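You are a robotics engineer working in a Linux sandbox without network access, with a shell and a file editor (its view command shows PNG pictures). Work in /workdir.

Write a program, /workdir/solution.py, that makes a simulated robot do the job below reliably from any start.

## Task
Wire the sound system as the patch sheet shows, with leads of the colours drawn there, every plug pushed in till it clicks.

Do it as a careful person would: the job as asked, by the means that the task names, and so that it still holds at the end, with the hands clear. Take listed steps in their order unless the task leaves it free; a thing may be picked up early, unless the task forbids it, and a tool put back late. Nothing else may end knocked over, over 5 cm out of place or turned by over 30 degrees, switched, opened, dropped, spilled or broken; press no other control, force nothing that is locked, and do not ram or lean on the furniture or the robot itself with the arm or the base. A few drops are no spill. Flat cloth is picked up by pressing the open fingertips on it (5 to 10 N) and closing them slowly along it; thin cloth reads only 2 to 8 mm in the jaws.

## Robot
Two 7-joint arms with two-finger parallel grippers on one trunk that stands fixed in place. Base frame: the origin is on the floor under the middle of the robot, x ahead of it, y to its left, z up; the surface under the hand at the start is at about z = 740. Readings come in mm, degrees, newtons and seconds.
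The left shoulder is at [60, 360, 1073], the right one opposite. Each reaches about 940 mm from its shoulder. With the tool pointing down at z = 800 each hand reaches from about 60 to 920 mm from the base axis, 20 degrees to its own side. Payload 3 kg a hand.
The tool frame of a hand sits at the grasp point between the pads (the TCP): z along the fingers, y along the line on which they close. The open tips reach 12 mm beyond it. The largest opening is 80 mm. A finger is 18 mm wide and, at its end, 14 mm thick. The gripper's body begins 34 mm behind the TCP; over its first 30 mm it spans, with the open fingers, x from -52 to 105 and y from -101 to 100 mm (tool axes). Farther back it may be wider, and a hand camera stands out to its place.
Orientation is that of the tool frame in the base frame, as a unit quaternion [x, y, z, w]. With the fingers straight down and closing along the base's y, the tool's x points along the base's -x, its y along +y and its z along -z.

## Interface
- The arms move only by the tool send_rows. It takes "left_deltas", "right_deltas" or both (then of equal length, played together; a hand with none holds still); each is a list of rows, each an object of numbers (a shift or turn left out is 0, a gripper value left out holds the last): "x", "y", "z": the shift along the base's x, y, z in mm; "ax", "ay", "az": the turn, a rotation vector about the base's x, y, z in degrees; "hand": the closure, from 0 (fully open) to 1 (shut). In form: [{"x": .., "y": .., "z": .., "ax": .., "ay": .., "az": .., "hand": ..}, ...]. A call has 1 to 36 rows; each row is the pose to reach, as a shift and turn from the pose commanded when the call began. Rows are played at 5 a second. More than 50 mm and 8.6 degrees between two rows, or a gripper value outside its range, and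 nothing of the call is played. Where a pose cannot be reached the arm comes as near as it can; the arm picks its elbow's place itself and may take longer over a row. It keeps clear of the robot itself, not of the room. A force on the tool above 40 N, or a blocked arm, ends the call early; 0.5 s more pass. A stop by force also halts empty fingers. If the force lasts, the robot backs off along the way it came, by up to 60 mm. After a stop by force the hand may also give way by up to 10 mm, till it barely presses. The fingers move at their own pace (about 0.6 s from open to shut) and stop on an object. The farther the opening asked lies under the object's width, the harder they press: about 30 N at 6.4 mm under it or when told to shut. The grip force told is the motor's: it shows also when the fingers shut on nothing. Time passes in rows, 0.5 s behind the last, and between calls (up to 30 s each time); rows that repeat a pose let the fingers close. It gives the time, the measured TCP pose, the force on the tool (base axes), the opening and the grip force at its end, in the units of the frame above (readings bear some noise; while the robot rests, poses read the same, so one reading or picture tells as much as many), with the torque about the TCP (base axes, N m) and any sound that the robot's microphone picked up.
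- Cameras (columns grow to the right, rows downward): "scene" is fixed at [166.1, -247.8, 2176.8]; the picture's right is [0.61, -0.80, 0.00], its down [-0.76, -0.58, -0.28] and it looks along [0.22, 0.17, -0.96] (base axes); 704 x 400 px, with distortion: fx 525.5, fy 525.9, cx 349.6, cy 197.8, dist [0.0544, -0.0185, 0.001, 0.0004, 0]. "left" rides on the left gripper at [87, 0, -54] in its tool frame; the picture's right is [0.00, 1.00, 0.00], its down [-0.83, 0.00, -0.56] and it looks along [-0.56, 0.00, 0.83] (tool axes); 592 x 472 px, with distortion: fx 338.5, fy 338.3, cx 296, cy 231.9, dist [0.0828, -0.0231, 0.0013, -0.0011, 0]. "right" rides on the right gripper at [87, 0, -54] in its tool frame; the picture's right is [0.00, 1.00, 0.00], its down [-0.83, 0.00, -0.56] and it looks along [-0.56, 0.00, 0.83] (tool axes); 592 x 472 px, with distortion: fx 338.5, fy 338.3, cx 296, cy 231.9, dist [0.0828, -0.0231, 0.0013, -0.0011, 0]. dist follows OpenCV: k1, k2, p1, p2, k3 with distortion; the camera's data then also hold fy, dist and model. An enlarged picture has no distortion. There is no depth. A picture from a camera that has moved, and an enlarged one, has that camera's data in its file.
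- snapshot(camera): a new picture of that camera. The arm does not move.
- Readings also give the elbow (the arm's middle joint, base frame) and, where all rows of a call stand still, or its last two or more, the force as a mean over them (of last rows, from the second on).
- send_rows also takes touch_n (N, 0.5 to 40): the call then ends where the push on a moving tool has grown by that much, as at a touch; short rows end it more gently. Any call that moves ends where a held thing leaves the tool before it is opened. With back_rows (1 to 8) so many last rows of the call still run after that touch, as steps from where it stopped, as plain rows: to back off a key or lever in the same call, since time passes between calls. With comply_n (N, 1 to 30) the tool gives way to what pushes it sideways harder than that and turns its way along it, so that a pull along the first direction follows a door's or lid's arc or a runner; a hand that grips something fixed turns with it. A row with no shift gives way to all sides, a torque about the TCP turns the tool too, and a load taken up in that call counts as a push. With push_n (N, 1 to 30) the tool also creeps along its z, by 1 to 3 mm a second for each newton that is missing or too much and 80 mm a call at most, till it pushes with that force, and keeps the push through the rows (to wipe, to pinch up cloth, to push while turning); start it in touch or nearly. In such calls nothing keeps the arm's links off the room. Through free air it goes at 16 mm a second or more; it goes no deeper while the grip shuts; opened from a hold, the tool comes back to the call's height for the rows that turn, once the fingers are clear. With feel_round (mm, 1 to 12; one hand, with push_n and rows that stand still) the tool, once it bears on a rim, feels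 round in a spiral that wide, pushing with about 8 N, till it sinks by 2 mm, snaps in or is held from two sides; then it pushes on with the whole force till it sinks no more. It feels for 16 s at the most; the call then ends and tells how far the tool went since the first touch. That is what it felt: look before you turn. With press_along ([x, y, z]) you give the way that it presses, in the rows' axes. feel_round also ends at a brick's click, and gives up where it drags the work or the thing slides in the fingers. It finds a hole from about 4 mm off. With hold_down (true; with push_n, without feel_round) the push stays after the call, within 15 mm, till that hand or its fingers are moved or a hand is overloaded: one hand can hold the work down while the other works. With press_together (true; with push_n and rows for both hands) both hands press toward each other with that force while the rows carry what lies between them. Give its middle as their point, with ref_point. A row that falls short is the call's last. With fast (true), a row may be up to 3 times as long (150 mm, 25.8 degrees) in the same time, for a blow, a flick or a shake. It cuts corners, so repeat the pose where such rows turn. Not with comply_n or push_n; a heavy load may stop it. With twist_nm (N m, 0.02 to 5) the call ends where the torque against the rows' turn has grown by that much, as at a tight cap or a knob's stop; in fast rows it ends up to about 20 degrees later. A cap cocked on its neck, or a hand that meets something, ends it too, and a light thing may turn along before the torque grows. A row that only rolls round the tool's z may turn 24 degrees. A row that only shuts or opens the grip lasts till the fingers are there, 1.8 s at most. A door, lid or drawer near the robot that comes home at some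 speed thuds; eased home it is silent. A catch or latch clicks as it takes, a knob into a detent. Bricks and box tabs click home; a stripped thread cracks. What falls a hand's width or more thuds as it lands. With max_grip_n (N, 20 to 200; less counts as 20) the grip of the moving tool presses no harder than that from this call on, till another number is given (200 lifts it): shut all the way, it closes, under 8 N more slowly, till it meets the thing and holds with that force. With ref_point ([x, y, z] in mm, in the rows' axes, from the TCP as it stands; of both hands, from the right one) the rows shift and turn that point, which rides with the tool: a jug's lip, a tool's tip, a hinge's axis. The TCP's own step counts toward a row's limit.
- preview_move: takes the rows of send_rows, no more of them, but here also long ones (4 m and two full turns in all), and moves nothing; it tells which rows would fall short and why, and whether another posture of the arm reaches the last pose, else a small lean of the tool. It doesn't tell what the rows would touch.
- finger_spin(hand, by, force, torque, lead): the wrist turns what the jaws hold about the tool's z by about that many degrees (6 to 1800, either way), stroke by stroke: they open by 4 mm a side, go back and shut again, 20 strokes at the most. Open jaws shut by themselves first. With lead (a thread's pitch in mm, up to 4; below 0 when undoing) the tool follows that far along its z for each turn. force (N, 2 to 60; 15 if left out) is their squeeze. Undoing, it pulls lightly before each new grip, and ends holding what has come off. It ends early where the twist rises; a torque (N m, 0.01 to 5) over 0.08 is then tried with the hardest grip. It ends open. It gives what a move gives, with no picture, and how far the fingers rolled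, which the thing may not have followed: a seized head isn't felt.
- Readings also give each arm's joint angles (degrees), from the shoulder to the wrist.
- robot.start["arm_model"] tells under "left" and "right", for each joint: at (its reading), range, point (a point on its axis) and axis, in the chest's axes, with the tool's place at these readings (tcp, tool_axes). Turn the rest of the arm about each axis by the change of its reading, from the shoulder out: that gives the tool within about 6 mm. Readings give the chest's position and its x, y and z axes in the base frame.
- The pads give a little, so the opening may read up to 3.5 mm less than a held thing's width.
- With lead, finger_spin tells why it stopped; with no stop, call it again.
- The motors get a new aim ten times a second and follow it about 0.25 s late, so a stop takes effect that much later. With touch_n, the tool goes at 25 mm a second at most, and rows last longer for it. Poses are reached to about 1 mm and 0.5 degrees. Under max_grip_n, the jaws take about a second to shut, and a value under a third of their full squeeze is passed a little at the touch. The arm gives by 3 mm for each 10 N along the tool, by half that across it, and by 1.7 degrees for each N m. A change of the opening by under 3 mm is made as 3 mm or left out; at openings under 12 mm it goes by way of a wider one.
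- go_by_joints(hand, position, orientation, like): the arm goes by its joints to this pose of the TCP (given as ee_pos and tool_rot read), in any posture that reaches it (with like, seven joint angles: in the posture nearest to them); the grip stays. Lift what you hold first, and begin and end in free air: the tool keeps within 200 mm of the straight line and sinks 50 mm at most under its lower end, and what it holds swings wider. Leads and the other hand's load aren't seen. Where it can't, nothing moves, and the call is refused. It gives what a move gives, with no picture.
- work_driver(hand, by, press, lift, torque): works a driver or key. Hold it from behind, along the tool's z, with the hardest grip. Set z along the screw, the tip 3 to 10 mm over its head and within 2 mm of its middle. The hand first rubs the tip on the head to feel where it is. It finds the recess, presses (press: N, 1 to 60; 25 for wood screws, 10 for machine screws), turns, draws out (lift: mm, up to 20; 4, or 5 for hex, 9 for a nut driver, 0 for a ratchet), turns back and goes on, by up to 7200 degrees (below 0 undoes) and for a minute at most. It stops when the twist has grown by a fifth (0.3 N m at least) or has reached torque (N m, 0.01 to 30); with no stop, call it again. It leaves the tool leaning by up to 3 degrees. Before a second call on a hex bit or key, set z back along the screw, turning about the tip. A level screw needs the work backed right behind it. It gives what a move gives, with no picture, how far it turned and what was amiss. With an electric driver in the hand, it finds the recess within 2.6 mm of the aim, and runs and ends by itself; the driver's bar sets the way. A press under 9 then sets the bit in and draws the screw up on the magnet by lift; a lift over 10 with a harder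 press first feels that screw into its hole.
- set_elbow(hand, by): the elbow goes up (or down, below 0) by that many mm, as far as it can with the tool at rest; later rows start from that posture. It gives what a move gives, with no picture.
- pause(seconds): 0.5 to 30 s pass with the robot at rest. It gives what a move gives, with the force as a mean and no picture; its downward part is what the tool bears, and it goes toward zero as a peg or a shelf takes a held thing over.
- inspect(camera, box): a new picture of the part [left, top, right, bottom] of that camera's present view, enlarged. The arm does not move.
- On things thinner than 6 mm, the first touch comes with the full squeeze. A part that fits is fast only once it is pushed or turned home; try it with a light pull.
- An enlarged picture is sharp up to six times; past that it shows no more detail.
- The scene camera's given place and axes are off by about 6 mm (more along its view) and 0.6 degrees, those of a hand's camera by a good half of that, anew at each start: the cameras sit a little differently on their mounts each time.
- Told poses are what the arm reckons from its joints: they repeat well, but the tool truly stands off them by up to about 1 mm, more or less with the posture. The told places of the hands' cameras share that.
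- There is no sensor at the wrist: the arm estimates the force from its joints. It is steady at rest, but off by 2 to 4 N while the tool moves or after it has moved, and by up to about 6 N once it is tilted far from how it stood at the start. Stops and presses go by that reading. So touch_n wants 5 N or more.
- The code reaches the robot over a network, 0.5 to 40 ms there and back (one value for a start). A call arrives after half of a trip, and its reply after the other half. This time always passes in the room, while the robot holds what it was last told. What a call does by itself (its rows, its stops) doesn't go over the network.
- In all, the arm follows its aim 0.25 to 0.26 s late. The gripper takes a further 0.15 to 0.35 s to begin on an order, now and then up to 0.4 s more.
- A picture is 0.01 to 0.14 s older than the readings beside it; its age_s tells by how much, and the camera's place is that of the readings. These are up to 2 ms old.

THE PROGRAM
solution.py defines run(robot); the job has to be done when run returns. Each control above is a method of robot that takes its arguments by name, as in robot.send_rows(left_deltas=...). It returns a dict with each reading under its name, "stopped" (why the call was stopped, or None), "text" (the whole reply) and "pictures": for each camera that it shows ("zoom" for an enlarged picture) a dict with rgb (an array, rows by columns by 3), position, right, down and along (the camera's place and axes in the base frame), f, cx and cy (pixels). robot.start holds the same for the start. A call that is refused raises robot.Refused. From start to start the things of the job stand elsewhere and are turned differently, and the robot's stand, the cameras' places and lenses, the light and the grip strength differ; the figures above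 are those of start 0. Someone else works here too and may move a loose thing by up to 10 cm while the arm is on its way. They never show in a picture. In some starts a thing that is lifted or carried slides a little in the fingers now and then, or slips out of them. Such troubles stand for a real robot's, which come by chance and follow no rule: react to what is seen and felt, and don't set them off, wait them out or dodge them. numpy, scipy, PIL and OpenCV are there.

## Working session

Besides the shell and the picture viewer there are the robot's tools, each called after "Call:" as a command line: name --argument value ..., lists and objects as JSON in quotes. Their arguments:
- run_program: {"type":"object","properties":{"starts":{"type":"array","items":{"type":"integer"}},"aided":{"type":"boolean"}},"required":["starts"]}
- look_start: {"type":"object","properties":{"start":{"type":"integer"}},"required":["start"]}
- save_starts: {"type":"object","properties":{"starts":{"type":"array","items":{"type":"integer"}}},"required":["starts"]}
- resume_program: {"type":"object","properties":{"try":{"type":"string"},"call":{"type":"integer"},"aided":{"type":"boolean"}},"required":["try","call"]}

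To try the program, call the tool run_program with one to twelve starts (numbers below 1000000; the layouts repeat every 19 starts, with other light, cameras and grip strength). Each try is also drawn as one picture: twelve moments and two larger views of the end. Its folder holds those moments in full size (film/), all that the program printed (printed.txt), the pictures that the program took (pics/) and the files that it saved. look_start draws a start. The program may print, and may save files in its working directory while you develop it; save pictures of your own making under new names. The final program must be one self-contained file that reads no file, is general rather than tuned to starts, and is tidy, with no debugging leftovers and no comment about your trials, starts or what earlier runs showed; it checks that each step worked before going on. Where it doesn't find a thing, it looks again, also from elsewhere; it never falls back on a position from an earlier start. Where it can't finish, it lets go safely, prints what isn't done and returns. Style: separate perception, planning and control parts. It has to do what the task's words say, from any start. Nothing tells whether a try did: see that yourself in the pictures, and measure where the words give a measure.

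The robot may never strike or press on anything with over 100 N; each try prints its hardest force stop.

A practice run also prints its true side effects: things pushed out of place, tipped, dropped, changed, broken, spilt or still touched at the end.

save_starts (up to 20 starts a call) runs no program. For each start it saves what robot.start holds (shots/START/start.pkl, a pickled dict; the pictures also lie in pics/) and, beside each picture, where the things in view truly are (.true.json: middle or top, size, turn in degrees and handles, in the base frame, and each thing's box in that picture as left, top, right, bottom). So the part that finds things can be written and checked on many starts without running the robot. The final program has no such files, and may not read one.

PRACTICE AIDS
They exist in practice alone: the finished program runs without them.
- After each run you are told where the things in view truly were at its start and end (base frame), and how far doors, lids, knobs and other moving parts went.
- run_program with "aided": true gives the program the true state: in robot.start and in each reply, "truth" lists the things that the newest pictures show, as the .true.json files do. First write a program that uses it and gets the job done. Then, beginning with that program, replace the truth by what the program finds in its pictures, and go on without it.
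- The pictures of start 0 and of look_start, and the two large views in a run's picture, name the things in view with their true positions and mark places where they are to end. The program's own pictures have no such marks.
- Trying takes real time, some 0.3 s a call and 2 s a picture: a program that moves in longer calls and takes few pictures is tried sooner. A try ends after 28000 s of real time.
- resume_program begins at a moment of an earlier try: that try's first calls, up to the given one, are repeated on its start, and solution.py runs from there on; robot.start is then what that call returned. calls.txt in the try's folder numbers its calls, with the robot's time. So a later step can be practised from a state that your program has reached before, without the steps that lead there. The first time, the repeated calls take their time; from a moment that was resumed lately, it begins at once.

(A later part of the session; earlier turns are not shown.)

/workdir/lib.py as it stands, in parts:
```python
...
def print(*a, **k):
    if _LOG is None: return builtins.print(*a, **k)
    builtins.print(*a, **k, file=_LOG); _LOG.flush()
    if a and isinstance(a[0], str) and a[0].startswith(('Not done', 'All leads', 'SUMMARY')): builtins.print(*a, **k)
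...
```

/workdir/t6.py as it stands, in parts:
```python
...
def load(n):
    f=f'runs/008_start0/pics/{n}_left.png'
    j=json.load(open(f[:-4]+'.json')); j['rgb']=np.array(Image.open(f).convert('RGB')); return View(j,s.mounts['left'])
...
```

```bash
cd /workdir && cut -c1-260 runs/010_start1/log.txt | sed -n 1,140p
```

```text
   t1.4 l n4 [ 531.   290.  1077.9] e[-0.2  0.4  0.5] r[-0.1 -0.1  0.1] F[0.7, 1.1, 0.5] w80.0 j[5, 1, 2, 114, 3, 87, 7]  
   t1.4 r n4 [ 531.  -130.  1077.9] e[-0.  -0.3  0.9] r[ 0.1 -0.3 -0. ] F[-0.4, 1.9, 0.4] w80.0 j[18, 8, 6, 105, 8, 87, 21]  
   t2.4 r n1 [ 531.  -130.  1077.9] e[-0.1 -0.1  0.7] r[ 0.1 -0.2 -0. ] F[-0.4, 1.8, 0.3] w80.0 j[18, 8, 6, 105, 8, 87, 21]  
   t5.5 r n9 [ 460.2 -510.  1073.2] e[ 1.3  0.8 -0.5] r[ 0.   0.2 -0.2] F[-1.6, 1.8, 1.4] w80.0 j[-2, -22, -17, 140, -7, 61, -14]  
   t7.7 l n8 [ 494.8  -10.1 1119.9] e[ 0.2 -0.8  0.4] r[ 0.   0.  -0.3] F[-1.5, -0.7, 1.9] w80.0 j[16, -7, 27, 125, -20, 45, 55]  
sheet [146, 149, 504, 363] [None, Sheet(counts=[3, 6, 3, 3], hues=[139.21310424804688, 47.00922393798828, 268.60882568359375], links=[Link(colour=0, ends=((0, 1), (1, 0))), Link(colour=0, ends=((0, 2), (1, 1))), Link(colour=1, ends=((1, 2), (2, 0))), Link(colo
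   t11.3 l n9 [510.3 269.9 935. ] e[-0.3 -0.  -0.1] r[ 0.  -0.1 -0.1] F[-0.4, -0.9, 2.0] w80.0 j[8, -5, 4, 151, -4, 24, 15]  
   t11.3 r n9 [ 510.6 -230.1  935. ] e[ 0.3 -0.6  0.4] r[-0.   0.1  0.1] F[0.9, 1.4, -0.9] w80.0 j[11, -4, 6, 149, -5, 25, 21]  
   t14.2 l n6 [545.4 305.3 882.6] e[-0.5 -0.1  0. ] r[-0.2 -0.1  0.1] F[-0.2, -0.9, 0.7] w80.0 j[4, 7, 7, 147, 46, 10, -69]  
   t14.2 r n6 [ 545.7 -235.4  882.6] e[-0.7 -0.6 -0.2] r[ 0.  -0.2 -0.2] F[-0.7, 0.3, -0.1] w80.0 j[2, 9, 16, 147, 34, 6, -51]  
   t17.9 l n10 [574.5 257.6 917. ] e[-0.4 -0.2  0.1] r[ 0.1  0.1 -0.1] F[-0.4, -0.4, 2.3] w80.0 j[20, 11, -10, 129, 7, 44, 36]  
   t17.9 r n10 [ 574.7 -187.7  917. ] e[-0.2 -0.5  0.2] r[-0.  -0.  -0.1] F[-0.4, 0.8, 0.9] w80.0 j[23, 13, -5, 126, 7, 45, 43]  
   t21.4 l n7 [526.8  58.5 920.6] e[ 0.   0.1 -0.3] r[ 0.1  0.  -0.1] F[-0.2, 0.1, 1.6] w80.0 j[32, 11, 1, 133, -7, 27, 24]  
   t21.4 r n7 [ 562.9 -348.9  895.2] e[-0.  -0.8  0.5] r[-0.1  0.1 -0.1] F[-0.5, 0.7, 1.8] w80.0 j[9, 8, -7, 140, 4, 28, -17]  
   t25.1 l n9 [562.5 408.9 895.2] e[ 0.  -0.  -0.3] r[ 0.1  0.  -0.1] F[0.0, -1.2, 0.5] w80.0 j[6, 8, -11, 140, 7, 28, -26]  
   t25.1 r n9 [526.8   1.4 920.6] e[-0.2 -0.9 -0.3] r[-0.1 -0.1  0.2] F[-0.5, 1.1, 0.0] w80.0 j[37, 15, 1, 125, -8, 30, 30]  
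adjust
  59
  59
  0.26014667774447275
  {'left': array([-2.52, -1.93,  1.64, -0.06, -0.4 ,  0.13]), 'right': array([ 1.36, -0.3 ,  4.6 ,  0.05, -0.28,  0.16])}
  Unit(middle=array([587.64, 350.45, 786.  ]), yaw=np.float64(0.08853952086438747), count=3, pitch=np.float64(44.98534239092103))
  Unit(middle=array([588.02, 115.85, 786.  ]), yaw=np.float64(0.11618673687144503), count=6, pitch=np.float64(44.98534239092103))
  Unit(middle=array([ 588.59, -118.52,  786.  ]), yaw=np.float64(0.2091390174389768), count=3, pitch=np.float64(44.98534239092103))
  Unit(middle=array([ 588.97, -288.76,  786.  ]), yaw=np.float64(-0.029074038147467562), count=3, pitch=np.float64(44.98534239092103))
   t27.5 r n1 [526.8   1.4 932. ] e[-0.3 -0.9 -0.3] r[-0.1 -0.1  0.2] F[-0.7, 1.4, 0.0] w80.0 j[37, 14, 1, 125, -8, 32, 29]  
   t30.4 r n12 [ 460.2 -510.  1073.2] e[-0.1 -0.5  0.5] r[0.2 0.  0.3] F[-0.3, 1.7, 0.1] w80.0 j[8, -23, -27, 140, -12, 62, -12]  
   t32.3 l n7 [ 428.   266.6 1069.1] e[-0.   0.3  0.1] r[-0.  -0.3 -0.2] F[0.0, -0.3, 1.5] w80.0 j[18, -14, -6, 131, 4, 86, 11]  
SCAN 1 0 [] [(469, 206, 2, 1.72), (419, 382, -21, 1.68), (388, 335, -16, 1.65), (470, 272, 7, 1.65)] -> [([0, 3], 3.2, 420), ([2, 1], 3.3, 416)] 20.0
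STEP 0 (0, 2) left [470. 272. 746.] 7 0.61
   t36.9 l n8 [370.8 202.9 957.8] e[-0.2 -0.1 -0.3] r[ 0.  -0.1 -0.1] F[1.2, -1.0, 0.9] w80.0 j[16, -26, 12, 163, 8, 42, 66]  
   t40.1 l n13 [370.5 332.9 957.8] e[ 0.1 -0.2 -0.2] r[-0.4 -0.1 -0. ] F[1.9, -0.8, 0.2] w80.0 j[20, -34, -17, 169, -13, 45, -30]  
   t42.2 l n8 [457.7 268.1 975.9] e[-0.3 -0.3 -0.3] r[ 0.1 -0.2 -0.1] F[-1.0, 0.0, 1.4] w80.0 j[21, 0, -11, 131, 5, 77, 8]  
CLOSE 2 [([484.0, 274.0, 748.0], -82.0, 90)]
GRASP 0.0 True [1.  1.1 0. ] 1 1.58 Grasp(position=array([469.45, 273.24, 754.5 ]), yaw=8.400000000000006, tilt=12, opening=28, along=-2, hover=0.0, gate=array([0., 0., 0.]))
   t45.7 l n6 [537.5 305.4 904.4] e[ 0.2 -0.1  0.2] r[-0.1  0.1 -0.1] F[-1.6, -1.4, 1.2] w80.0 j[19, 3, -12, 146, -1, 23, 7]  
locate (0, 2) [0, 1, 2] [-0.   0.2  0. ] 0.1
   t47.6 l n3 [469.5 273.2 872. ] e[-0.8 -0.2  0.1] r[-0.3  0.  -0. ] F[-0.7, -0.9, 1.8] w27.8 j[21, 0, -11, 159, -20, 10, 37]  
   t48.5 l n2 [469.5 273.2 804.5] e[0.2 0.2 0.7] r[ 0.3 -0.1  0.2] F[-0.2, -0.4, 1.5] w27.8 j[27, 15, -19, 156, -30, -2, 47]  
   t51.7 l n13 [469.5 273.2 754.5] e[ 0.1 -0.7  0.2] r[ 0.2 -0.1  0. ] F[-0.5, -0.6, 1.8] w27.8 j[31, 27, -22, 153, -28, -11, 49] {'touch_n': 9.0} 
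   t52.8 l n1 [469.5 273.2 754.5] e[ 0.1 -0.7  0.1] r[ 0.3 -0.1  0. ] F[-0.3, -0.6, 1.9] w14.5 j[31, 27, -22, 153, -28, -11, 49]  
   t54.6 l n6 [514.7 305.5 822. ] e[0.3 0.3 0.5] r[-0.  -0.2  0.3] F[-1.0, -0.3, 2.0] w14.5 j[3, 14, 0, 151, -21, 2, 24]  
   t56.0 l n4 [531.7 305.6 792.6] e[-0.6  0.3 -0.3] r[ 0.1 -0.3  0.2] F[-0.2, -1.0, 0.7] w14.5 j[6, 21, -3, 147, -22, -1, 25]  
HELD 3 [ 0.9 -0.9  0.3] {'size': [16.0, 16.0, 74.0], 'yaw': -90.0, 'tilt': 90, 'foot_top_z': [778.0, 795.0]}
   t61.8 l n4 [531.7 305.6 792.6] e[38.2 -0.6  0.4] r[0.2 2.1 0. ] F[-2.8, -1.2, 1.0] w14.5 j[0, 24, 4, 139, -18, 7, 21] {'push_n': 25.0, 'feel_round': 4.0} ['the left tool went since the first touch: [19.8, -0.3, 0.5]', 'heard: snap', 'stopped in row 4 (left 
PUSH (0, 2) True True [ 3.2 -0.6  0.4] [ 0.   -0.31  0.2 ]
   t62.9 l n1 [569.9 305.  793. ] e[0.1 0.  0.1] r[0. 0. 0.] F[-0.5, -1.1, 0.4] w24.4 j[0, 24, 4, 139, -18, 7, 21]  
   t63.8 l n1 [566.9 305.  818. ] e[ 0.2  0.1 -0.6] r[0. 0. 0.] F[1.1, -1.3, 2.5] w24.4 j[-2, 20, 6, 141, -17, 10, 20]  
   t64.7 l n2 [566.9 305.  872. ] e[ 0.1  0.1 -0.6] r[0. 0. 0.] F[-1.1, -2.0, 0.9] w24.4 j[-6, 11, 11, 142, -11, 17, 15]  
   t66.7 l n7 [ 428.   293.9 1069.1] e[ 0.1  0.3 -0. ] r[-0.2 -0.3 -0.3] F[1.3, 0.5, 1.4] w80.0 j[-6, -15, 14, 132, 6, 87, 4]  
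SCAN 4 0 [(0, 2)] [(590, 307, 0, 1.0), (493, 187, -29, 1.74), (419, 382, -21, 1.67), (388, 335, -16, 1.6)] -> [([0, 1], 4.1, 440), ([3, 2], 3.2, 416)] 20.0
STEP 0 (1, 1) left [493. 187. 746.] -29 0.43
   t71.2 l n8 [397.9 139.  957.8] e[-0.2  0.3 -0.1] r[-0.   0.1 -0.2] F[-0.3, -0.2, 1.5] w80.0 j[-2, -18, 37, 153, 16, 43, 66]  
   t74.4 l n13 [397.7 269.  957.8] e[ 0.3  0.5 -0.1] r[-0.2 -0.2 -0. ] F[1.1, 0.0, 1.0] w80.0 j[8, -25, 8, 163, 5, 42, -34]  
   t76.5 l n8 [484.8 204.2 975.9] e[ 0.2  0.4 -1.1] r[ 0.2 -0.  -0.2] F[0.5, -0.7, 1.3] w80.0 j[4, 7, 14, 122, 7, 79, 15]  
CLOSE 5 [([505.0, 182.0, 748.0], -120.0, 90)]
GRASP 1.0 True [0.6 0.2 0. ] -1 1.64 Grasp(position=array([487.02, 191.32, 754.5 ]), yaw=-30.0, tilt=12, opening=28, along=-8, hover=0.0, gate=array([0., 0., 0.]))
   t79.8 l n6 [537.7 183.2 904.4] e[ 0.8 -0.4 -0.1] r[-0.  -0.3  0.1] F[0.3, -0.6, 1.5] w80.0 j[7, 7, 13, 140, -10, 25, 29]  
locate (1, 1) [0, 1, 2, 3, 4] [-0.1  0.1  0. ] 0.1
   t81.7 l n5 [487.  191.3 872. ] e[ 0.3  0.3 -0.7] r[ 0.1 -0.1  0.1] F[-0.3, -1.1, 0.9] w28.1 j[2, 5, 19, 153, 1, 10, -10]  
   t82.6 l n2 [487.  191.3 804.5] e[ 0.2  0.7 -0.7] r[ 0.1 -0.   0.1] F[0.5, -2.0, 0.5] w28.1 j[11, 18, 8, 151, -11, 0, -1]  
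   t85.7 l n13 [487.  191.3 754.5] e[ 0.8  0.3 -0.2] r[ 0.1 -0.   0.1] F[1.1, -0.9, 0.7] w28.1 j[16, 28, 2, 148, -12, -7, 0] {'touch_n': 9.0} 
   t86.8 l n1 [487.  191.3 754.5] e[ 0.5  0.6 -0.3] r[ 0.1 -0.   0.1] F[1.6, -1.0, 0.1] w14.7 j[16, 28, 2, 148, -12, -8, 0]  
   t89.0 l n8 [508.8 183.  822. ] e[0.4 0.5 0. ] r[ 0.1 -0.2 -0.2] F[0.1, -0.6, 2.5] w14.7 j[33, 17, -12, 147, -12, 6, 34]  
   t90.3 l n4 [525.8 183.  792.4] e[ 0.5  0.2 -0.6] r[ 0.  -0.2 -0.2] F[-0.4, -1.0, 0.5] w14.7 j[30, 24, -10, 143, -11, 3, 33]  
HELD 6 [ 0.7 -0.2  0.4] {'size': [16.0, 16.0, 74.0], 'yaw': -90.0, 'tilt': 90, 'foot_top_z': [776.0, 795.0]}
   t95.9 l n4 [525.8 183.  792.4] e[38.   0.7  0.2] r[ 0.5  1.6 -0.4] F[-1.4, -1.1, 0.6] w14.7 j[25, 26, -6, 135, -9, 9, 29] {'push_n': 25.0, 'feel_round': 4.0} ['the left tool went since the first touch: [20.1, 0.5, 0.5]', 'heard: snap', 'stopped in row 4 (le
PUSH (1, 1) True True [3.  0.6 0.2] [-0.   0.   0.3]
   t97.1 l n1 [563.8 183.7 792.6] e[0.1 0.  0.1] r[0. 0. 0.] F[-0.2, -1.4, 0.4] w24.8 j[25, 26, -6, 135, -9, 9, 29]  
   t97.9 l n1 [560.8 183.7 817.6] e[ 0.3  0.1 -0.1] r[0. 0. 0.] F[-0.5, -0.2, 0.1] w24.8 j[25, 22, -6, 137, -9, 12, 28]  
   t98.9 l n2 [560.8 183.7 872. ] e[-0.   0.2 -0.9] r[0. 0. 0.] F[-0.2, 0.2, 0.5] w24.8 j[24, 14, -5, 138, -9, 19, 27]  
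   t100.8 l n7 [ 428.   284.5 1069.1] e[-0.4 -0.  -0.5] r[-0.1 -0.   0. ] F[1.2, 0.4, 1.6] w80.0 j[16, -14, -6, 132, 3, 87, 10]  
SCAN 7 0 [] [(418, 383, -21, 1.66), (387, 336, -10, 1.63)] -> [([0, 1], 3.0, 416)] 20.0
STEP 0 (1, 0) right [387. 336. 746.] -10 0.92
   t102.8 l n1 [ 428.   284.5 1069.1] e[-0.3 -0.1 -0.7] r[ 0. -0. -0.] F[1.3, 0.9, 1.7] w80.0 j[16, -14, -6, 132, 3, 87, 10]  
   t104.5 l n5 [ 460.   510.  1073.2] e[ 0.   0.2 -0.1] r[ 0.1  0.  -0.2] F[-1.2, 0.9, 2.0] w80.0 j[5, -23, -24, 140, -10, 61, -12]  
   t108.8 r n19 [288.1 276.6 957.8] e[-0.5 -0.9  0.4] r[-0.   0.  -0.1] F[0.0, 0.8, 1.3] w80.0 j[52, 30, 21, 95, -12, 57, 33]  
   t112.0 r n13 [287.9 406.7 957.8] e[-0.1 -0.7  0.2] r[ 0.  -0.3 -0. ] F[0.6, 0.2, 0.7] w80.0 j[72, 63, 5, 37, -4, 81, 119]  
   t112.9 r n8 [375.  341.8 975.9] e[-69.   50.5 -14.1] r[ -8.7 -21.7 -34.2] F[-0.3, 2.5, 0.0] w80.0 j[66, 58, 9, 45, -1, 77, 106]  
CLOSE 8 [([402.0, 332.0, 748.0], -103.0, 90)]
GRASP 0.0 True [ 4.9 -0.   0. ] -4 1.64 Grasp(position=array([390.4 , 336.19, 754.5 ]), yaw=-14.0, tilt=12, opening=28, along=-2, hover=0.0, gate=array([0., 0., 0.]))
   t115.0 r n8 [537.5 228.3 904.4] e[-229.8  163.2   57.4] r[  2.6  14.2 -35.2] F[-0.9, 2.8, 0.4] w80.0 j[66, 58, 9, 45, -1, 77, 106]  
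locate (1, 0) [0] [1.9 1.5 0. ] -1.4
   t117.0 r n5 [390.4 336.2 872. ] e[-0.3  0.   0.3] r[-0.2 -0.   0.1] F[-0.3, 1.3, -1.0] w27.9 j[66, 53, 2, 67, -16, 59, 89]  
   t118.1 r n2 [390.4 336.2 804.5] e[-0.4 -0.1  0.1] r[-0.1 -0.   0. ] F[-0.2, 0.7, -0.1] w27.9 j[66, 60, 2, 65, -16, 54, 90]  
   t121.3 r n13 [390.4 336.2 754.5] e[ 0.2 -0.3 -0.1] r[-0.1 -0.   0. ] F[0.5, 2.4, 1.3] w27.9 j[66, 66, 1, 62, -16, 52, 91] {'touch_n': 9.0} 
   t122.5 r n1 [390.4 336.2 754.5] e[ 0.2 -0.3 -0.1] r[-0.1 -0.   0. ] F[0.6, 2.5, 1.3] w14.5 j[66, 66, 1, 62, -16, 52, 91]  
   t125.3 r n10 [516.6 231.7 822. ] e[-0.5 -0.4 -0.5] r[ 0.2 -0.1  0.1] F[0.0, 0.9, -0.8] w14.5 j[52, 50, 3, 82, -18, 42, 67]  
   t126.6 r n4 [533.6 231.2 792.4] e[-0.2 -0.7  0.4] r[ 0.2 -0.1  0.1] F[-0.2, 0.9, 1.4] w14.5 j[51, 55, 2, 77, -18, 41, 66]  
HELD 9 [-1.4 -0.2  0.6] {'size': [16.0, 16.0, 74.0], 'yaw': -91.0, 'tilt': 90, 'foot_top_z': [778.0, 795.0]}
   t132.8 r n4 [533.6 231.2 792.4] e[38.5 -2.4  0.6] r[-1.   2.4  1. ] F[-1.1, -0.2, 0.1] w14.5 j[48, 61, 4, 65, -15, 49, 59] {'push_n': 25.0, 'feel_round': 4.0} ['the right tool went since the first touch: [20.0, -1.1, 1.0]', 'heard: snap', 'stopped in row 4 
PUSH (1, 0) True True [ 3.5 -1.6  0.6] [-0.02 -0.76  0.3 ]
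   t133.7 r n1 [572.1 228.8 793. ] e[0.  0.  0.1] r[0. 0. 0.] F[-0.3, 0.9, -0.3] w24.4 j[48, 61, 4, 65, -15, 49, 59]  
   t134.6 r n1 [569.1 228.9 818. ] e[-0.2  0.5  0.2] r[-0.  -0.1  0. ] F[-1.0, 1.4, 1.3] w24.4 j[48, 58, 4, 67, -15, 50, 59]  
   t135.5 r n2 [569.1 228.9 872. ] e[-0.3 -0.1 -0.6] r[-0.1  0.  -0. ] F[0.1, 2.2, 0.6] w24.4 j[48, 53, 5, 69, -14, 54, 58]  
   t136.6 r n2 [569.1 228.9 932. ] e[ 0.4 -0.1 -1. ] r[0. 0. 0.] F[-1.1, 1.2, -0.2] w24.4 j[48, 48, 5, 68, -14, 60, 57]  
   t141.3 r n17 [ 460.2 -510.  1073.2] e[ 0.3  0.9 -0.6] r[-0.1 -0.1 -0. ] F[-1.2, 1.7, 0.2] w79.8 j[8, -23, -26, 140, -11, 61, -11]  
   t143.1 l n6 [ 428.   306.1 1069.1] e[ 0.  -0.4 -0. ] r[ 0.1  0.1 -0. ] F[1.8, 0.3, 1.3] w80.0 j[15, -15, -8, 132, 1, 87, 8]  
SCAN 10 0 [(1, 0)] [(592, 222, -1, 1.0), (447, 394, 51, 1.75)] -> [([0, 1], 3.5, 436)] 20.0
STEP 0 (0, 1) left [447. 394. 746.] 51 0.7
   t146.6 l n8 [360.  301.9 957.8] e[0.5 0.8 0.3] r[ 0.1  0.  -0.1] F[-0.2, -0.8, 0.9] w80.0 j[7, -34, 4, 170, 3, 45, 54]  
   t149.8 l n13 [359.7 431.9 957.8] e[ 0.5 -0.4 -0.6] r[ 0.2 -0.2 -0.3] F[0.3, -0.8, 1.1] w80.0 j[10, -37, -28, 169, -23, 47, -42]  
   t151.9 l n8 [446.9 367.1 975.9] e[ 0.5 -0.4 -0.2] r[-0.  -0.  -0.2] F[0.8, -0.1, 1.1] w80.0 j[17, -3, -17, 134, -1, 77, 0]  
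CLOSE 11 [([457.0, 402.0, 748.0], -39.0, 90)]
GRASP 0.0 True [ 0.5 -0.9  0. ] 0 1.73 Grasp(position=array([446.28, 391.68, 754.5 ]), yaw=51.19999999999999, tilt=12, opening=28, along=-2, hover=0.0, gate=array([0., 0., 0.]))
   t155.1 l n6 [537.4 350.5 904.4] e[ 0.3 -0.5 -0.6] r[ 0.2  0.4 -0.1] F[0.0, -0.7, 1.2] w80.0 j[17, 2, -16, 147, 1, 23, 1]  
locate (0, 1) [0, 1] [ 0.7 -0.8  0. ] 0.1
   t157.5 l n8 [446.3 391.7 872. ] e[-0.2  0.1 -0.2] r[ 0.2  0.  -0.2] F[0.1, -0.4, 1.0] w28.2 j[10, -4, -17, 162, -36, 17, 78]  
   t158.4 l n2 [446.3 391.7 804.5] e[-0.1  1.  -0.4] r[ 0.4 -0.  -0.2] F[-0.1, -0.2, 3.2] w28.2 j[14, 12, -24, 157, -52, 4, 94]  
   t161.5 l n13 [446.3 391.7 754.5] e[0.  0.1 0.2] r[ 0.4 -0.  -0.3] F[0.7, -0.4, 3.3] w28.2 j[26, 27, -35, 154, -54, -8, 100] {'touch_n': 9.0} 
   t162.7 l n1 [446.3 391.7 754.5] e[ 0.5  0.3 -0.3] r[-0.   0.3 -0.2] F[0.5, 0.0, 2.8] w14.8 j[24, 26, -34, 153, -54, -7, 99]  
   t165.4 l n11 [515.3 349.7 822. ] e[ 0.5 -0.7  0.1] r[ 0.3  0.1 -0.1] F[-0.7, -0.8, 1.7] w14.8 j[-13, 14, 8, 151, -29, 3, 24]  
   t166.7 l n4 [532.3 349.8 792.5] e[ 0.4  0.4 -0.2] r[ 0.3 -0.1 -0.1] F[1.7, -0.4, 1.2] w14.8 j[-7, 22, 2, 146, -32, 0, 27]  
HELD 12 [ 1.3 -0.2  0.9] {'size': [16.0, 16.0, 74.0], 'yaw': -89.0, 'tilt': 91, 'foot_top_z': [777.0, 796.0]}
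   t172.3 l n4 [532.3 349.8 792.5] e[36.7  0.9 -0.1] r[0.5 2.  0.3] F[-0.5, 0.8, 1.6] w14.8 j[-12, 25, 9, 139, -27, 7, 23] {'push_n': 25.0, 'feel_round': 4.0} ['the left tool went since the first touch: [19.4, 0.7, 0.6]', 'heard: snap', 'stopped in row 4 (left
PUSH (0, 1) True True [ 1.7  0.9 -0.1] [-0.    0.44  0.25]
   t173.4 l n1 [569.  350.7 792.4] e[0.1 0.  0. ] r[0. 0. 0.] F[1.2, -0.1, 2.1] w24.8 j[-12, 25, 9, 139, -27, 7, 23]  
   t174.2 l n1 [566.  350.7 817.4] e[ 0.1  0.  -1. ] r[-0.  -0.   0.1] F[0.8, -0.3, 1.4] w24.8 j[-15, 20, 12, 141, -25, 10, 20]  
   t175.1 l n2 [566.  350.7 872. ] e[-0.   0.5 -0.6] r[-0.1 -0.   0.1] F[0.7, 0.8, 1.7] w24.8 j[-22, 12, 21, 143, -15, 17, 13]  
   t177.8 l n11 [ 428.6   10.4 1069.1] e[-0.4 -0.1 -0.1] r[-0.  -0.   0.2] F[0.2, 0.1, 1.8] w79.6 j[-1, 6, 40, 111, 12, 84, 37]  
SCAN 13 1 [] [(455, -88, -4, 1.73), (462, -20, -3, 1.69), (450, 143, 15, 1.67), (470, 77, 15, 1.59)] -> [([0, 1], 2.8, 420), ([2, 3], 2.8, 420)] 20.0
STEP 1 (2, 1) right [470.  77. 746.] 15 0.43
   t181.2 l n1 [ 428.6   10.4 1069.1] e[ 0.   0.2 -0.2] r[-0.1 -0.   0.3] F[0.2, 0.6, 1.4] w79.6 j[-1, 6, 40, 111, 12, 84, 37]  
   t184.6 l n11 [ 460.   510.  1073.2] e[ 1.  -0.6 -0.6] r[-0.2  0.1  0.1] F[-0.2, 0.0, 0.3] w79.6 j[-28, -21, 7, 140, 3, 61, -23]  
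   t188.5 r n13 [371.2   3.1 957.8] e[0.6 0.  0.1] r[ 0.2 -0.3 -0.1] F[0.3, 0.6, 1.0] w79.8 j[39, -2, 10, 140, 0, 42, 4]  
   t191.7 r n13 [370.9 133.1 957.8] e[ 1.   0.3 -0.9] r[-0.3 -0.1  0.2] F[-1.1, 0.5, 0.4] w79.8 j[48, 14, 10, 118, -4, 48, 105]  
   t194.0 r n8 [458.1  68.3 975.9] e[0.5 0.1 0.3] r[ 0.1 -0.1 -0. ] F[-0.5, 0.7, 0.5] w79.8 j[31, 25, 12, 97, 14, 80, 37]  
CLOSE 14 [([483.0, 81.0, 748.0], -73.0, 90)]
GRASP 0.0 True [1.2 1.6 0. ] 2 1.68 Grasp(position=array([469.17,  78.42, 754.5 ]), yaw=16.80000000000001, tilt=12, opening=28, along=-2, hover=0.0, gate=array([0., 0., 0.]))
   t197.5 r n6 [ 538.4 -118.7  904.4] e[ 0.5  0.1 -0.6] r[ 0.2 -0.   0. ] F[0.1, 1.1, -0.9] w79.8 j[26, 10, 1, 135, -8, 27, 33]  
locate (2, 1) [0, 1, 2] [0.4 0.1 0. ] 0.2
   t199.6 r n6 [469.2  78.4 872. ] e[ 0.3  0.4 -0.4] r[-0.1 -0.1 -0.2] F[0.5, 1.1, -0.7] w28.2 j[42, 22, 5, 124, -19, 25, 46]  
   t200.5 r n2 [469.2  78.4 804.5] e[0.4 0.1 0.4] r[-0.   0.  -0.1] F[0.0, 1.6, 1.0] w28.2 j[44, 31, 2, 122, -23, 18, 50]  
   t203.6 r n13 [469.2  78.4 754.5] e[ 0.6 -0.   0. ] r[-0.   0.  -0.1] F[-0.3, 1.7, -0.3] w28.2 j[46, 38, -1, 119, -24, 13, 52] {'touch_n': 9.0} 
   t204.8 r n1 [469.2  78.4 754.5] e[ 0.6 -0.  -0.2] r[-0.   0.  -0.1] F[-0.4, 1.7, -0.5] w14.5 j[46, 38, -1, 119, -24, 13, 52]  
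   t208.2 r n11 [ 516.  -119.4  822. ] e[-0.1  1.  -0.6] r[-0.2 -0.  -0.1] F[0.1, 0.8, -0.4] w14.5 j[32, 20, -6, 140, -21, 11, 47]  
   t209.6 r n4 [ 533.  -119.3  792.6] e[ 0.   1.2 -0.6] r[-0.2 -0.  -0.1] F[-0.1, 0.7, 0.8] w14.5 j[32, 26, -6, 136, -21, 8, 47]  
HELD 15 [-1.   0.   0.3] {'size': [16.0, 16.0, 74.0], 'yaw': -90.0, 'tilt': 90, 'foot_top_z': [778.0, 794.0]}
   t215.6 r n4 [ 533.  -119.3  792.6] e[38.6  0.1  0.2] r[-0.9  2.6 -0.3] F[-1.2, -0.9, 0.9] w14.5 j[25, 29, -1, 128, -17, 15, 40] {'push_n': 25.0, 'feel_round': 4.0} ['the right tool went since the first touch: [21.2, -0.1, 1.0]', 'heard: snap', 'stopped in r
PUSH (2, 1) True True [3.6 0.  0.2] [-0.02 -0.75  0.4 ]
```

View /workdir/start0/pics/000_scene.png

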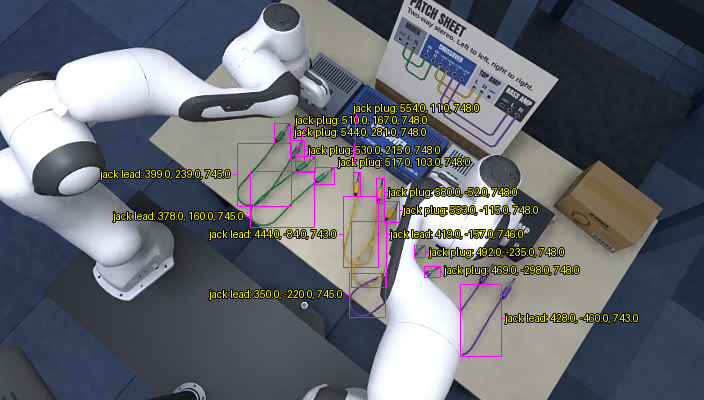

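```bash
cd /workdir && grep -n "STEP 2" runs/010_start1/log.txt; awk '/STEP 2 \(1, 4\)/{f=1} f' runs/010_start1/log.txt | sed 's/ j\[[^]]*\]//' | cut -c1-300 | sed -n 1,75p; grep -n "112.9\|115.0" runs/010_start1/calls.txt | cut -c1-400
```

```text
263:STEP 2 (1, 5) right [ 516. -258.  746.] 4 0.46
287:STEP 2 (3, 2) right [ 502. -283.  746.] -53 0.71
309:STEP 2 (1, 4) left [ 496. -136.  746.] 2 0.41
389:STEP 2 (3, 1) right [ 488. -180.  746.] -48 0.77
STEP 2 (1, 4) left [ 496. -136.  746.] 2 0.41
   t481.4 r n1 [ 429.  -209.8 1069.1] e[ 0.3  0.4 -0. ] r[0.  0.2 0.1] F[-1.0, 0.5, -1.2] w80.0  
   t483.5 r n7 [ 460.2 -510.  1073.2] e[-0.5 -0.6 -0.4] r[-0.1  0.1 -0.1] F[-0.3, 0.9, -0.9] w80.0  
   t488.1 l n17 [ 395.9 -202.3  957.8] e[ 1.2  0.1 -0.5] r[-0.2 -0.3  0. ] F[0.8, -0.8, 1.4] w80.0  
   t492.0 l n13 [395.7 -72.3 957.8] e[ 0.8 -0.2  0.1] r[-0.3  0.1  0.2] F[0.7, -0.5, 1.1] w80.0  
   t494.2 l n8 [ 482.8 -137.1  975.9] e[ 0.8 -0.4 -0.6] r[-0.2 -0.   0.1] F[0.5, 0.2, 1.7] w80.0  
CLOSE 37 [([509.0, -138.0, 748.0], -88.0, 90)]
GRASP 0.0 True [ 1.  -1.2  0. ] 0 1.73 Grasp(position=array([ 494.82, -137.25,  754.5 ]), yaw=2.0, tilt=12, opening=28, along=-2, hover=18.0, gate=array([0., 0., 0.]))
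   t497.5 l n6 [538.8  49.2 904.4] e[ 1.  -0.  -0.3] r[-0.2 -0.  -0.2] F[-0.2, 0.3, 2.5] w80.0  
locate (1, 4) [4] [ 0.2 -1.   0. ] -0.1
   t499.6 l n6 [ 494.8 -137.2  872. ] e[ 0.6 -0.9 -0.4] r[-0.3 -0.1 -0.2] F[-0.5, 1.6, 2.5] w0.0  
   t500.7 l n2 [ 494.8 -137.2  821. ] e[ 1.  -0.7 -0.9] r[-0.3 -0.1 -0.2] F[-0.1, -0.4, 1.3] w0.0  
   t503.9 l n13 [ 494.8 -137.2  771. ] e[ 1.  -0.8  0.1] r[-0.3 -0.1 -0.2] F[-0.1, -0.8, 3.1] w0.0 {'touch_n': 9.0} 
   t504.6 l n1 [ 494.8 -137.2  771. ] e[ 1.  -0.8  0.2] r[-0.3 -0.1 -0.2] F[-0.1, -0.9, 2.7] w0.0 {'touch_n': 12.0} 
   t505.7 l n1 [ 494.8 -137.2  771. ] e[ 1.  -0.8  0.2] r[-0.3 -0.1 -0.2] F[-0.2, -0.9, 3.0] w28.1  
   t507.4 l n6 [ 494.8 -137.2  754.5] e[ 1.  -0.8  0. ] r[-0.3 -0.1 -0.2] F[0.2, -0.3, 1.8] w28.1 {'touch_n': 9.0} 
   t508.5 l n1 [ 494.8 -137.2  754.5] e[ 1.  -0.9  0. ] r[-0.3 -0.1 -0.2] F[0.5, -0.4, 1.7] w14.5  
   t511.3 l n11 [516.2  48.5 822. ] e[ 0.9 -8.8  0.9] r[-0.9 -0.4 -0.3] F[4.0, -19.5, -2.4] w14.5  
   t512.6 l n4 [533.2  48.5 793. ] e[-0.1  8.8 -1.2] r[0.8 0.2 0.2] F[-1.5, -1.0, 2.1] w14.5  
HELD 38 [-1.1 -0.3  0.7] {'size': [16.0, 16.0, 74.0], 'yaw': -90.0, 'tilt': 93, 'foot_top_z': [775.0, 796.0]}
   t530.3 l n4 [533.1  57.3 791.8] e[ 8.8 -1.8  0.5] r[0.4 0.5 0.4] F[-7.3, 1.8, 2.8] w14.7 {'push_n': 25.0, 'feel_round': 4.0} ['the left tool went since the first touch: [0.5, -1.3, 0.7]']
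   t531.3 l n2 [533.2  48.5 793. ] e[ 2.6 -0.1  0.6] r[-0.1 -0.  -0.3] F[0.8, 0.1, 2.0] w14.7  
   t539.8 l n4 [533.2  48.5 793. ] e[18.2  0.  -4. ] r[-0.2  2.6 -0.3] F[0.4, 0.0, 0.2] w14.8 {'push_n': 25.0, 'feel_round': 9.0} ['the left tool went since the first touch: [9.5, 1.0, -4.4]', 'stopped in row 4 (left hand): it sank and bears again, or is held from two sides; the commanded pose']
   t542.9 l n13 [551.4  48.5 789. ] e[ 0.6  0.  -0.5] r[0.3 0.3 0. ] F[-25.5, 4.5, 8.5] w14.8 {'push_n': 24.0} 
   t546.1 l n13 [552.   48.5 788.5] e[ 0.3  0.  -0.3] r[-0.1  0.1  0.1] F[-22.4, 4.8, 7.8] w14.8 {'push_n': 24.0} 
   t549.2 l n13 [552.3  48.5 788.2] e[ 0.5 -0.1 -0.3] r[ 0.   0.2 -0.1] F[-21.8, 3.7, 5.4] w14.8 {'push_n': 24.0} 
PUSH (1, 4) True False [-15.4  -0.   -5.1] [-0.    0.22  0.46]
   t550.7 l n1 [552.8  48.4 787.9] e[-0.1  0.   0.2] r[0.  0.3 0. ] F[0.0, 0.0, 1.3] w24.8  
   t551.5 l n1 [549.8  48.4 812.9] e[ 8.4 -0.   0.3] r[-0.  -0.8  0. ] F[0.7, -1.1, 1.2] w24.8  
   t552.4 l n2 [558.2  48.4 872. ] e[ 0.2  1.1 -0.4] r[0. 0. 0.] F[0.9, 0.4, 1.4] w24.8  
   t554.2 l n6 [566.3  48.2 986.9] e[0.5 0.4 0.3] r[-0.1  0.1  0.1] F[-0.7, 0.1, 3.0] w80.0  
   seat 4 [22. -3.] 1.64
SEATS {(1, 4): 22.25}
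   t556.1 l n6 [542.9  48.5 872. ] e[0.1 0.1 0.7] r[-0.3  0.1  0. ] F[-1.1, 0.8, 2.0] w24.8  
   t556.8 l n1 [542.9  48.5 843. ] e[ 0.2 -0.6  0.4] r[-0.3  0.1  0. ] F[-0.3, -0.1, 1.7] w24.8  
   t559.9 l n13 [542.9  48.5 793. ] e[0.2 0.1 0.7] r[-0.2  0.1  0. ] F[0.6, -0.5, 2.3] w24.8 {'touch_n': 9.0} 
   t561.0 l n1 [542.9  48.5 793. ] e[0.1 0.  0.9] r[-0.2  0.1  0. ] F[0.4, -1.1, 2.4] w14.4  
   t562.4 l n4 [542.9  48.5 793. ] e[ 1.  -0.3 -0.9] r[-0.   0.9  0.2] F[-22.9, 2.4, 7.3] w14.5 {'push_n': 24.0} 
   t565.5 l n13 [543.9  48.2 792.1] e[ 1.2  0.2 -0.5] r[ 0.   0.4 -0.2] F[-25.5, 2.3, 5.9] w14.5 {'push_n': 24.0} 
   t568.6 l n13 [545.1  48.4 791.6] e[ 0.8 -0.1 -0.1] r[ 0.1 -0.   0.1] F[-22.4, 2.8, 4.7] w14.5 {'push_n': 24.0} 
   t571.8 l n13 [545.9  48.3 791.5] e[1.1 0.1 0. ] r[ 0.  -0.1 -0.1] F[-24.0, 3.9, 5.2] w14.5 {'push_n': 24.0} 
RESEAT (1, 4) 22.25 False [ 4.1 -0.1 -1.5]
   t573.3 l n1 [547.   48.4 791.5] e[-0.1  0.1  0.1] r[-0.1  0.2 -0. ] F[-0.8, 1.0, 2.6] w24.4  
   t574.0 l n1 [544.   48.4 816.5] e[ 9.  -0.   1.4] r[-0.5 -0.9  0.1] F[0.1, -1.2, 1.0] w24.4  
   t574.9 l n2 [553.   48.4 872. ] e[-0.1 -0.2  0.1] r[-0.   0.   0.1] F[0.8, -0.5, 0.8] w24.4  
   t576.7 l n6 [566.3  48.2 986.9] e[-0.1  0.4  1. ] r[-0.  -0.2 -0. ] F[0.5, -1.3, 1.4] w79.6  
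   seat 4 [23.  0.] 1.64
SEATS {(1, 4): 23.0}
   t578.5 l n6 [542.2  48.5 872. ] e[ 0.  -0.2  0.5] r[ 0.1 -0.3  0.1] F[0.0, -0.4, 2.5] w25.2  
   t579.2 l n1 [542.2  48.5 843. ] e[ 0.4 -0.5  1.3] r[ 0.1 -0.3  0.1] F[-1.7, -0.3, 1.5] w25.2  
   t582.3 l n13 [542.2  48.5 793. ] e[0.1 0.3 0.5] r[ 0.2 -0.3  0.1] F[-0.3, 0.4, 3.2] w25.2 {'touch_n': 9.0} 
   t583.4 l n1 [542.2  48.5 793. ] e[0.1 0.4 0.5] r[ 0.2 -0.3  0.1] F[-0.2, 1.0, 3.2] w14.4  
   t584.8 l n4 [542.2  48.5 793. ] e[ 0.9 -0.2 -0.9] r[0.3 0.5 0.1] F[-21.7, 3.6, 6.4] w14.5 {'push_n': 24.0} 
   t587.9 l n13 [543.1  48.3 792.1] e[ 0.8  0.2 -0.8] r[0.1 0.2 0.1] F[-24.7, 5.1, 5.1] w14.5 {'push_n': 24.0} 
   t591.0 l n13 [543.9  48.5 791.3] e[ 0.8 -0.2  0.1] r[ 0.   0.  -0.1] F[-23.0, 4.2, 4.7] w14.5 {'push_n': 24.0} 
   t594.1 l n13 [544.7  48.3 791.4] e[ 1.1  0.  -0.1] r[ 0.  -0.1 -0. ] F[-23.7, 4.0, 3.5] w14.5 {'push_n': 24.0} 
RESEAT (1, 4) 23.0 False [ 3.6 -0.2 -1.7]
   t595.5 l n1 [545.8  48.3 791.3] e[-0.1 -0.2 -0.9] r[0.  0.2 0. ] F[-0.3, -0.1, 1.6] w24.4  
   t596.2 l n1 [542.8  48.3 816.3] e[9.6 0.2 1.8] r[-0.6 -0.6  0.1] F[-0.6, -0.2, 1.1] w24.4  
   t597.1 l n2 [552.4  48.5 872. ] e[-0.4  0.9  0.4] r[0. 0. 0.] F[1.3, 1.5, 1.4] w24.4  
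   t598.9 l n6 [566.3  48.2 986.9] e[-0.3  0.3  0.4] r[ 0.  -0.3 -0.3] F[1.0, 1.1, 2.1] w79.6  
   seat 4 [21. -1.] 1.64
SEATS {(1, 4): 21.75}
   t600.7 l n6 [543.4  48.5 872. ] e[0.6 0.  1.2] r[ 0.4 -0.1 -0.3] F[0.8, -0.6, 1.0] w25.2  
   t601.4 l n1 [543.4  48.5 843. ] e[-0.3  0.3  1. ] r[ 0.3 -0.1 -0.4] F[-0.3, -0.1, 0.7] w25.2  
   t604.5 l n13 [543.4  48.5 793. ] e[ 0.5 -0.1  0.7] r[ 0.4 -0.1 -0.3] F[0.3, 0.0, 1.6] w25.2 {'touch_n': 9.0} 
   t605.6 l n1 [543.4  48.5 793. ] e[0.5 0.  0.7] r[ 0.4  0.1 -0.2] F[0.1, 0.7, 1.4] w14.5  
   t607.0 l n4 [543.4  48.5 793. ] e[ 1.1  0.  -0.6] r[ 0.5  0.6 -0.3] F[-23.1, 4.7, 6.2] w14.5 {'push_n': 24.0} 
   t610.1 l n13 [544.5  48.5 792.4] e[ 1.   0.1 -0.3] r[-0.   0.1  0.1] F[-23.3, 5.0, 6.3] w14.5 {'push_n': 24.0} 
   t613.2 l n13 [545.5  48.6 792.1] e[ 1.1  0.  -0.2] r[ 0.1  0.  -0.1] F[-24.8, 5.8, 5.1] w14.5 {'push_n': 24.0} 
   t616.4 l n13 [546.6  48.6 791.9] e[ 1.8  0.  -0.4] r[-0.1  0.  -0. ] F[-22.7, 3.6, 3.9] w14.5 {'push_n': 24.0} 
RESEAT (1, 4) 21.75 False [ 5.   0.1 -1.5]
   t617.9 l n1 [548.4  48.6 791.5] e[-0.1 -0.2 -0.8] r[0.  0.3 0. ] F[-0.2, -0.1, 1.2] w24.4  
   t618.6 l n1 [545.4  48.6 816.5] e[9.  0.4 1.3] r[-0.4 -0.8  0.1] F[0.6, -0.6, 2.2] w24.4  
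   t619.5 l n2 [554.4  49.  872. ] e[ 0.2 -0.1  0.4] r[0. 0. 0.] F[0.0, -0.2, 0.4] w24.4  
76:76 112.9 s send_rows
77:77 112.9 s snapshot
78:78 115.0 s send_rows
79:79 115.0 s snapshot
```

```bash
cd /workdir && ls shots | tr '\n' ' '; python3 - <<'E'
import pickle,glob,json,numpy as np
s=pickle.load(open('shots/0/start.pkl','rb'))
print(s['arm_model']['left']['range'])
for k in range(19):
    T={}
    for f in glob.glob(f'shots/{k}/pics/*.true.json'):
        d=json.load(open(f))
        for t in (d if isinstance(d,list) else d.get('things',d)):
            c=t.get('centre',t.get('middle',t.get('top')))
            T[(t['name'],tuple(c))]=t
    P=np.array([c for n,c in T if n=='jack plug'])
    print(k,len(P),P.min(0),P.max(0),sorted({n for n,c in T}-{'jack plug','jack lead'}))
E
```

```text
0 1 10 11 12 13 14 15 16 17 18 2 3 4 5 6 7 8 9 [[-164.0, 164.0], [-99.0, 99.0], [-164.0, 164.0], [6.0, 174.0], [-164.0, 164.0], [-33.0, 179.0], [-209.0, 119.0]]
0 10 [ 469. -298.  748.] [580. 281. 748.] []
1 10 [ 402. -205.  748.] [508. 378. 748.] []
2 10 [ 560. -150.  748.] [611. 467. 748.] []
3 10 [ 422. -229.  748.] [524. 392. 748.] []
4 10 [ 452. -206.  748.] [531. 428. 748.] []
5 10 [ 495. -156.  748.] [578. 427. 750.] []
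6 10 [ 420. -310.  748.] [533. 217. 748.] []
7 10 [ 418. -294.  748.] [517. 306. 748.] []
8 10 [ 412. -264.  748.] [522. 315. 748.] []
9 10 [ 578. -279.  748.] [622. 384. 748.] []
10 10 [ 424. -114.  748.] [506. 490. 748.] []
11 10 [ 544. -271.  748.] [632. 387. 748.] []
12 10 [ 466. -268.  748.] [525. 407. 748.] []
13 10 [ 520. -245.  748.] [617. 371. 748.] []
14 10 [ 449. -264.  748.] [516. 350. 750.] []
15 10 [ 517. -297.  748.] [574. 307. 750.] []
16 10 [ 433. -305.  748.] [513. 292. 748.] []
17 10 [ 527. -113.  748.] [633. 488. 748.] []
18 10 [556. -73. 748.] [676. 483. 748.] []
```

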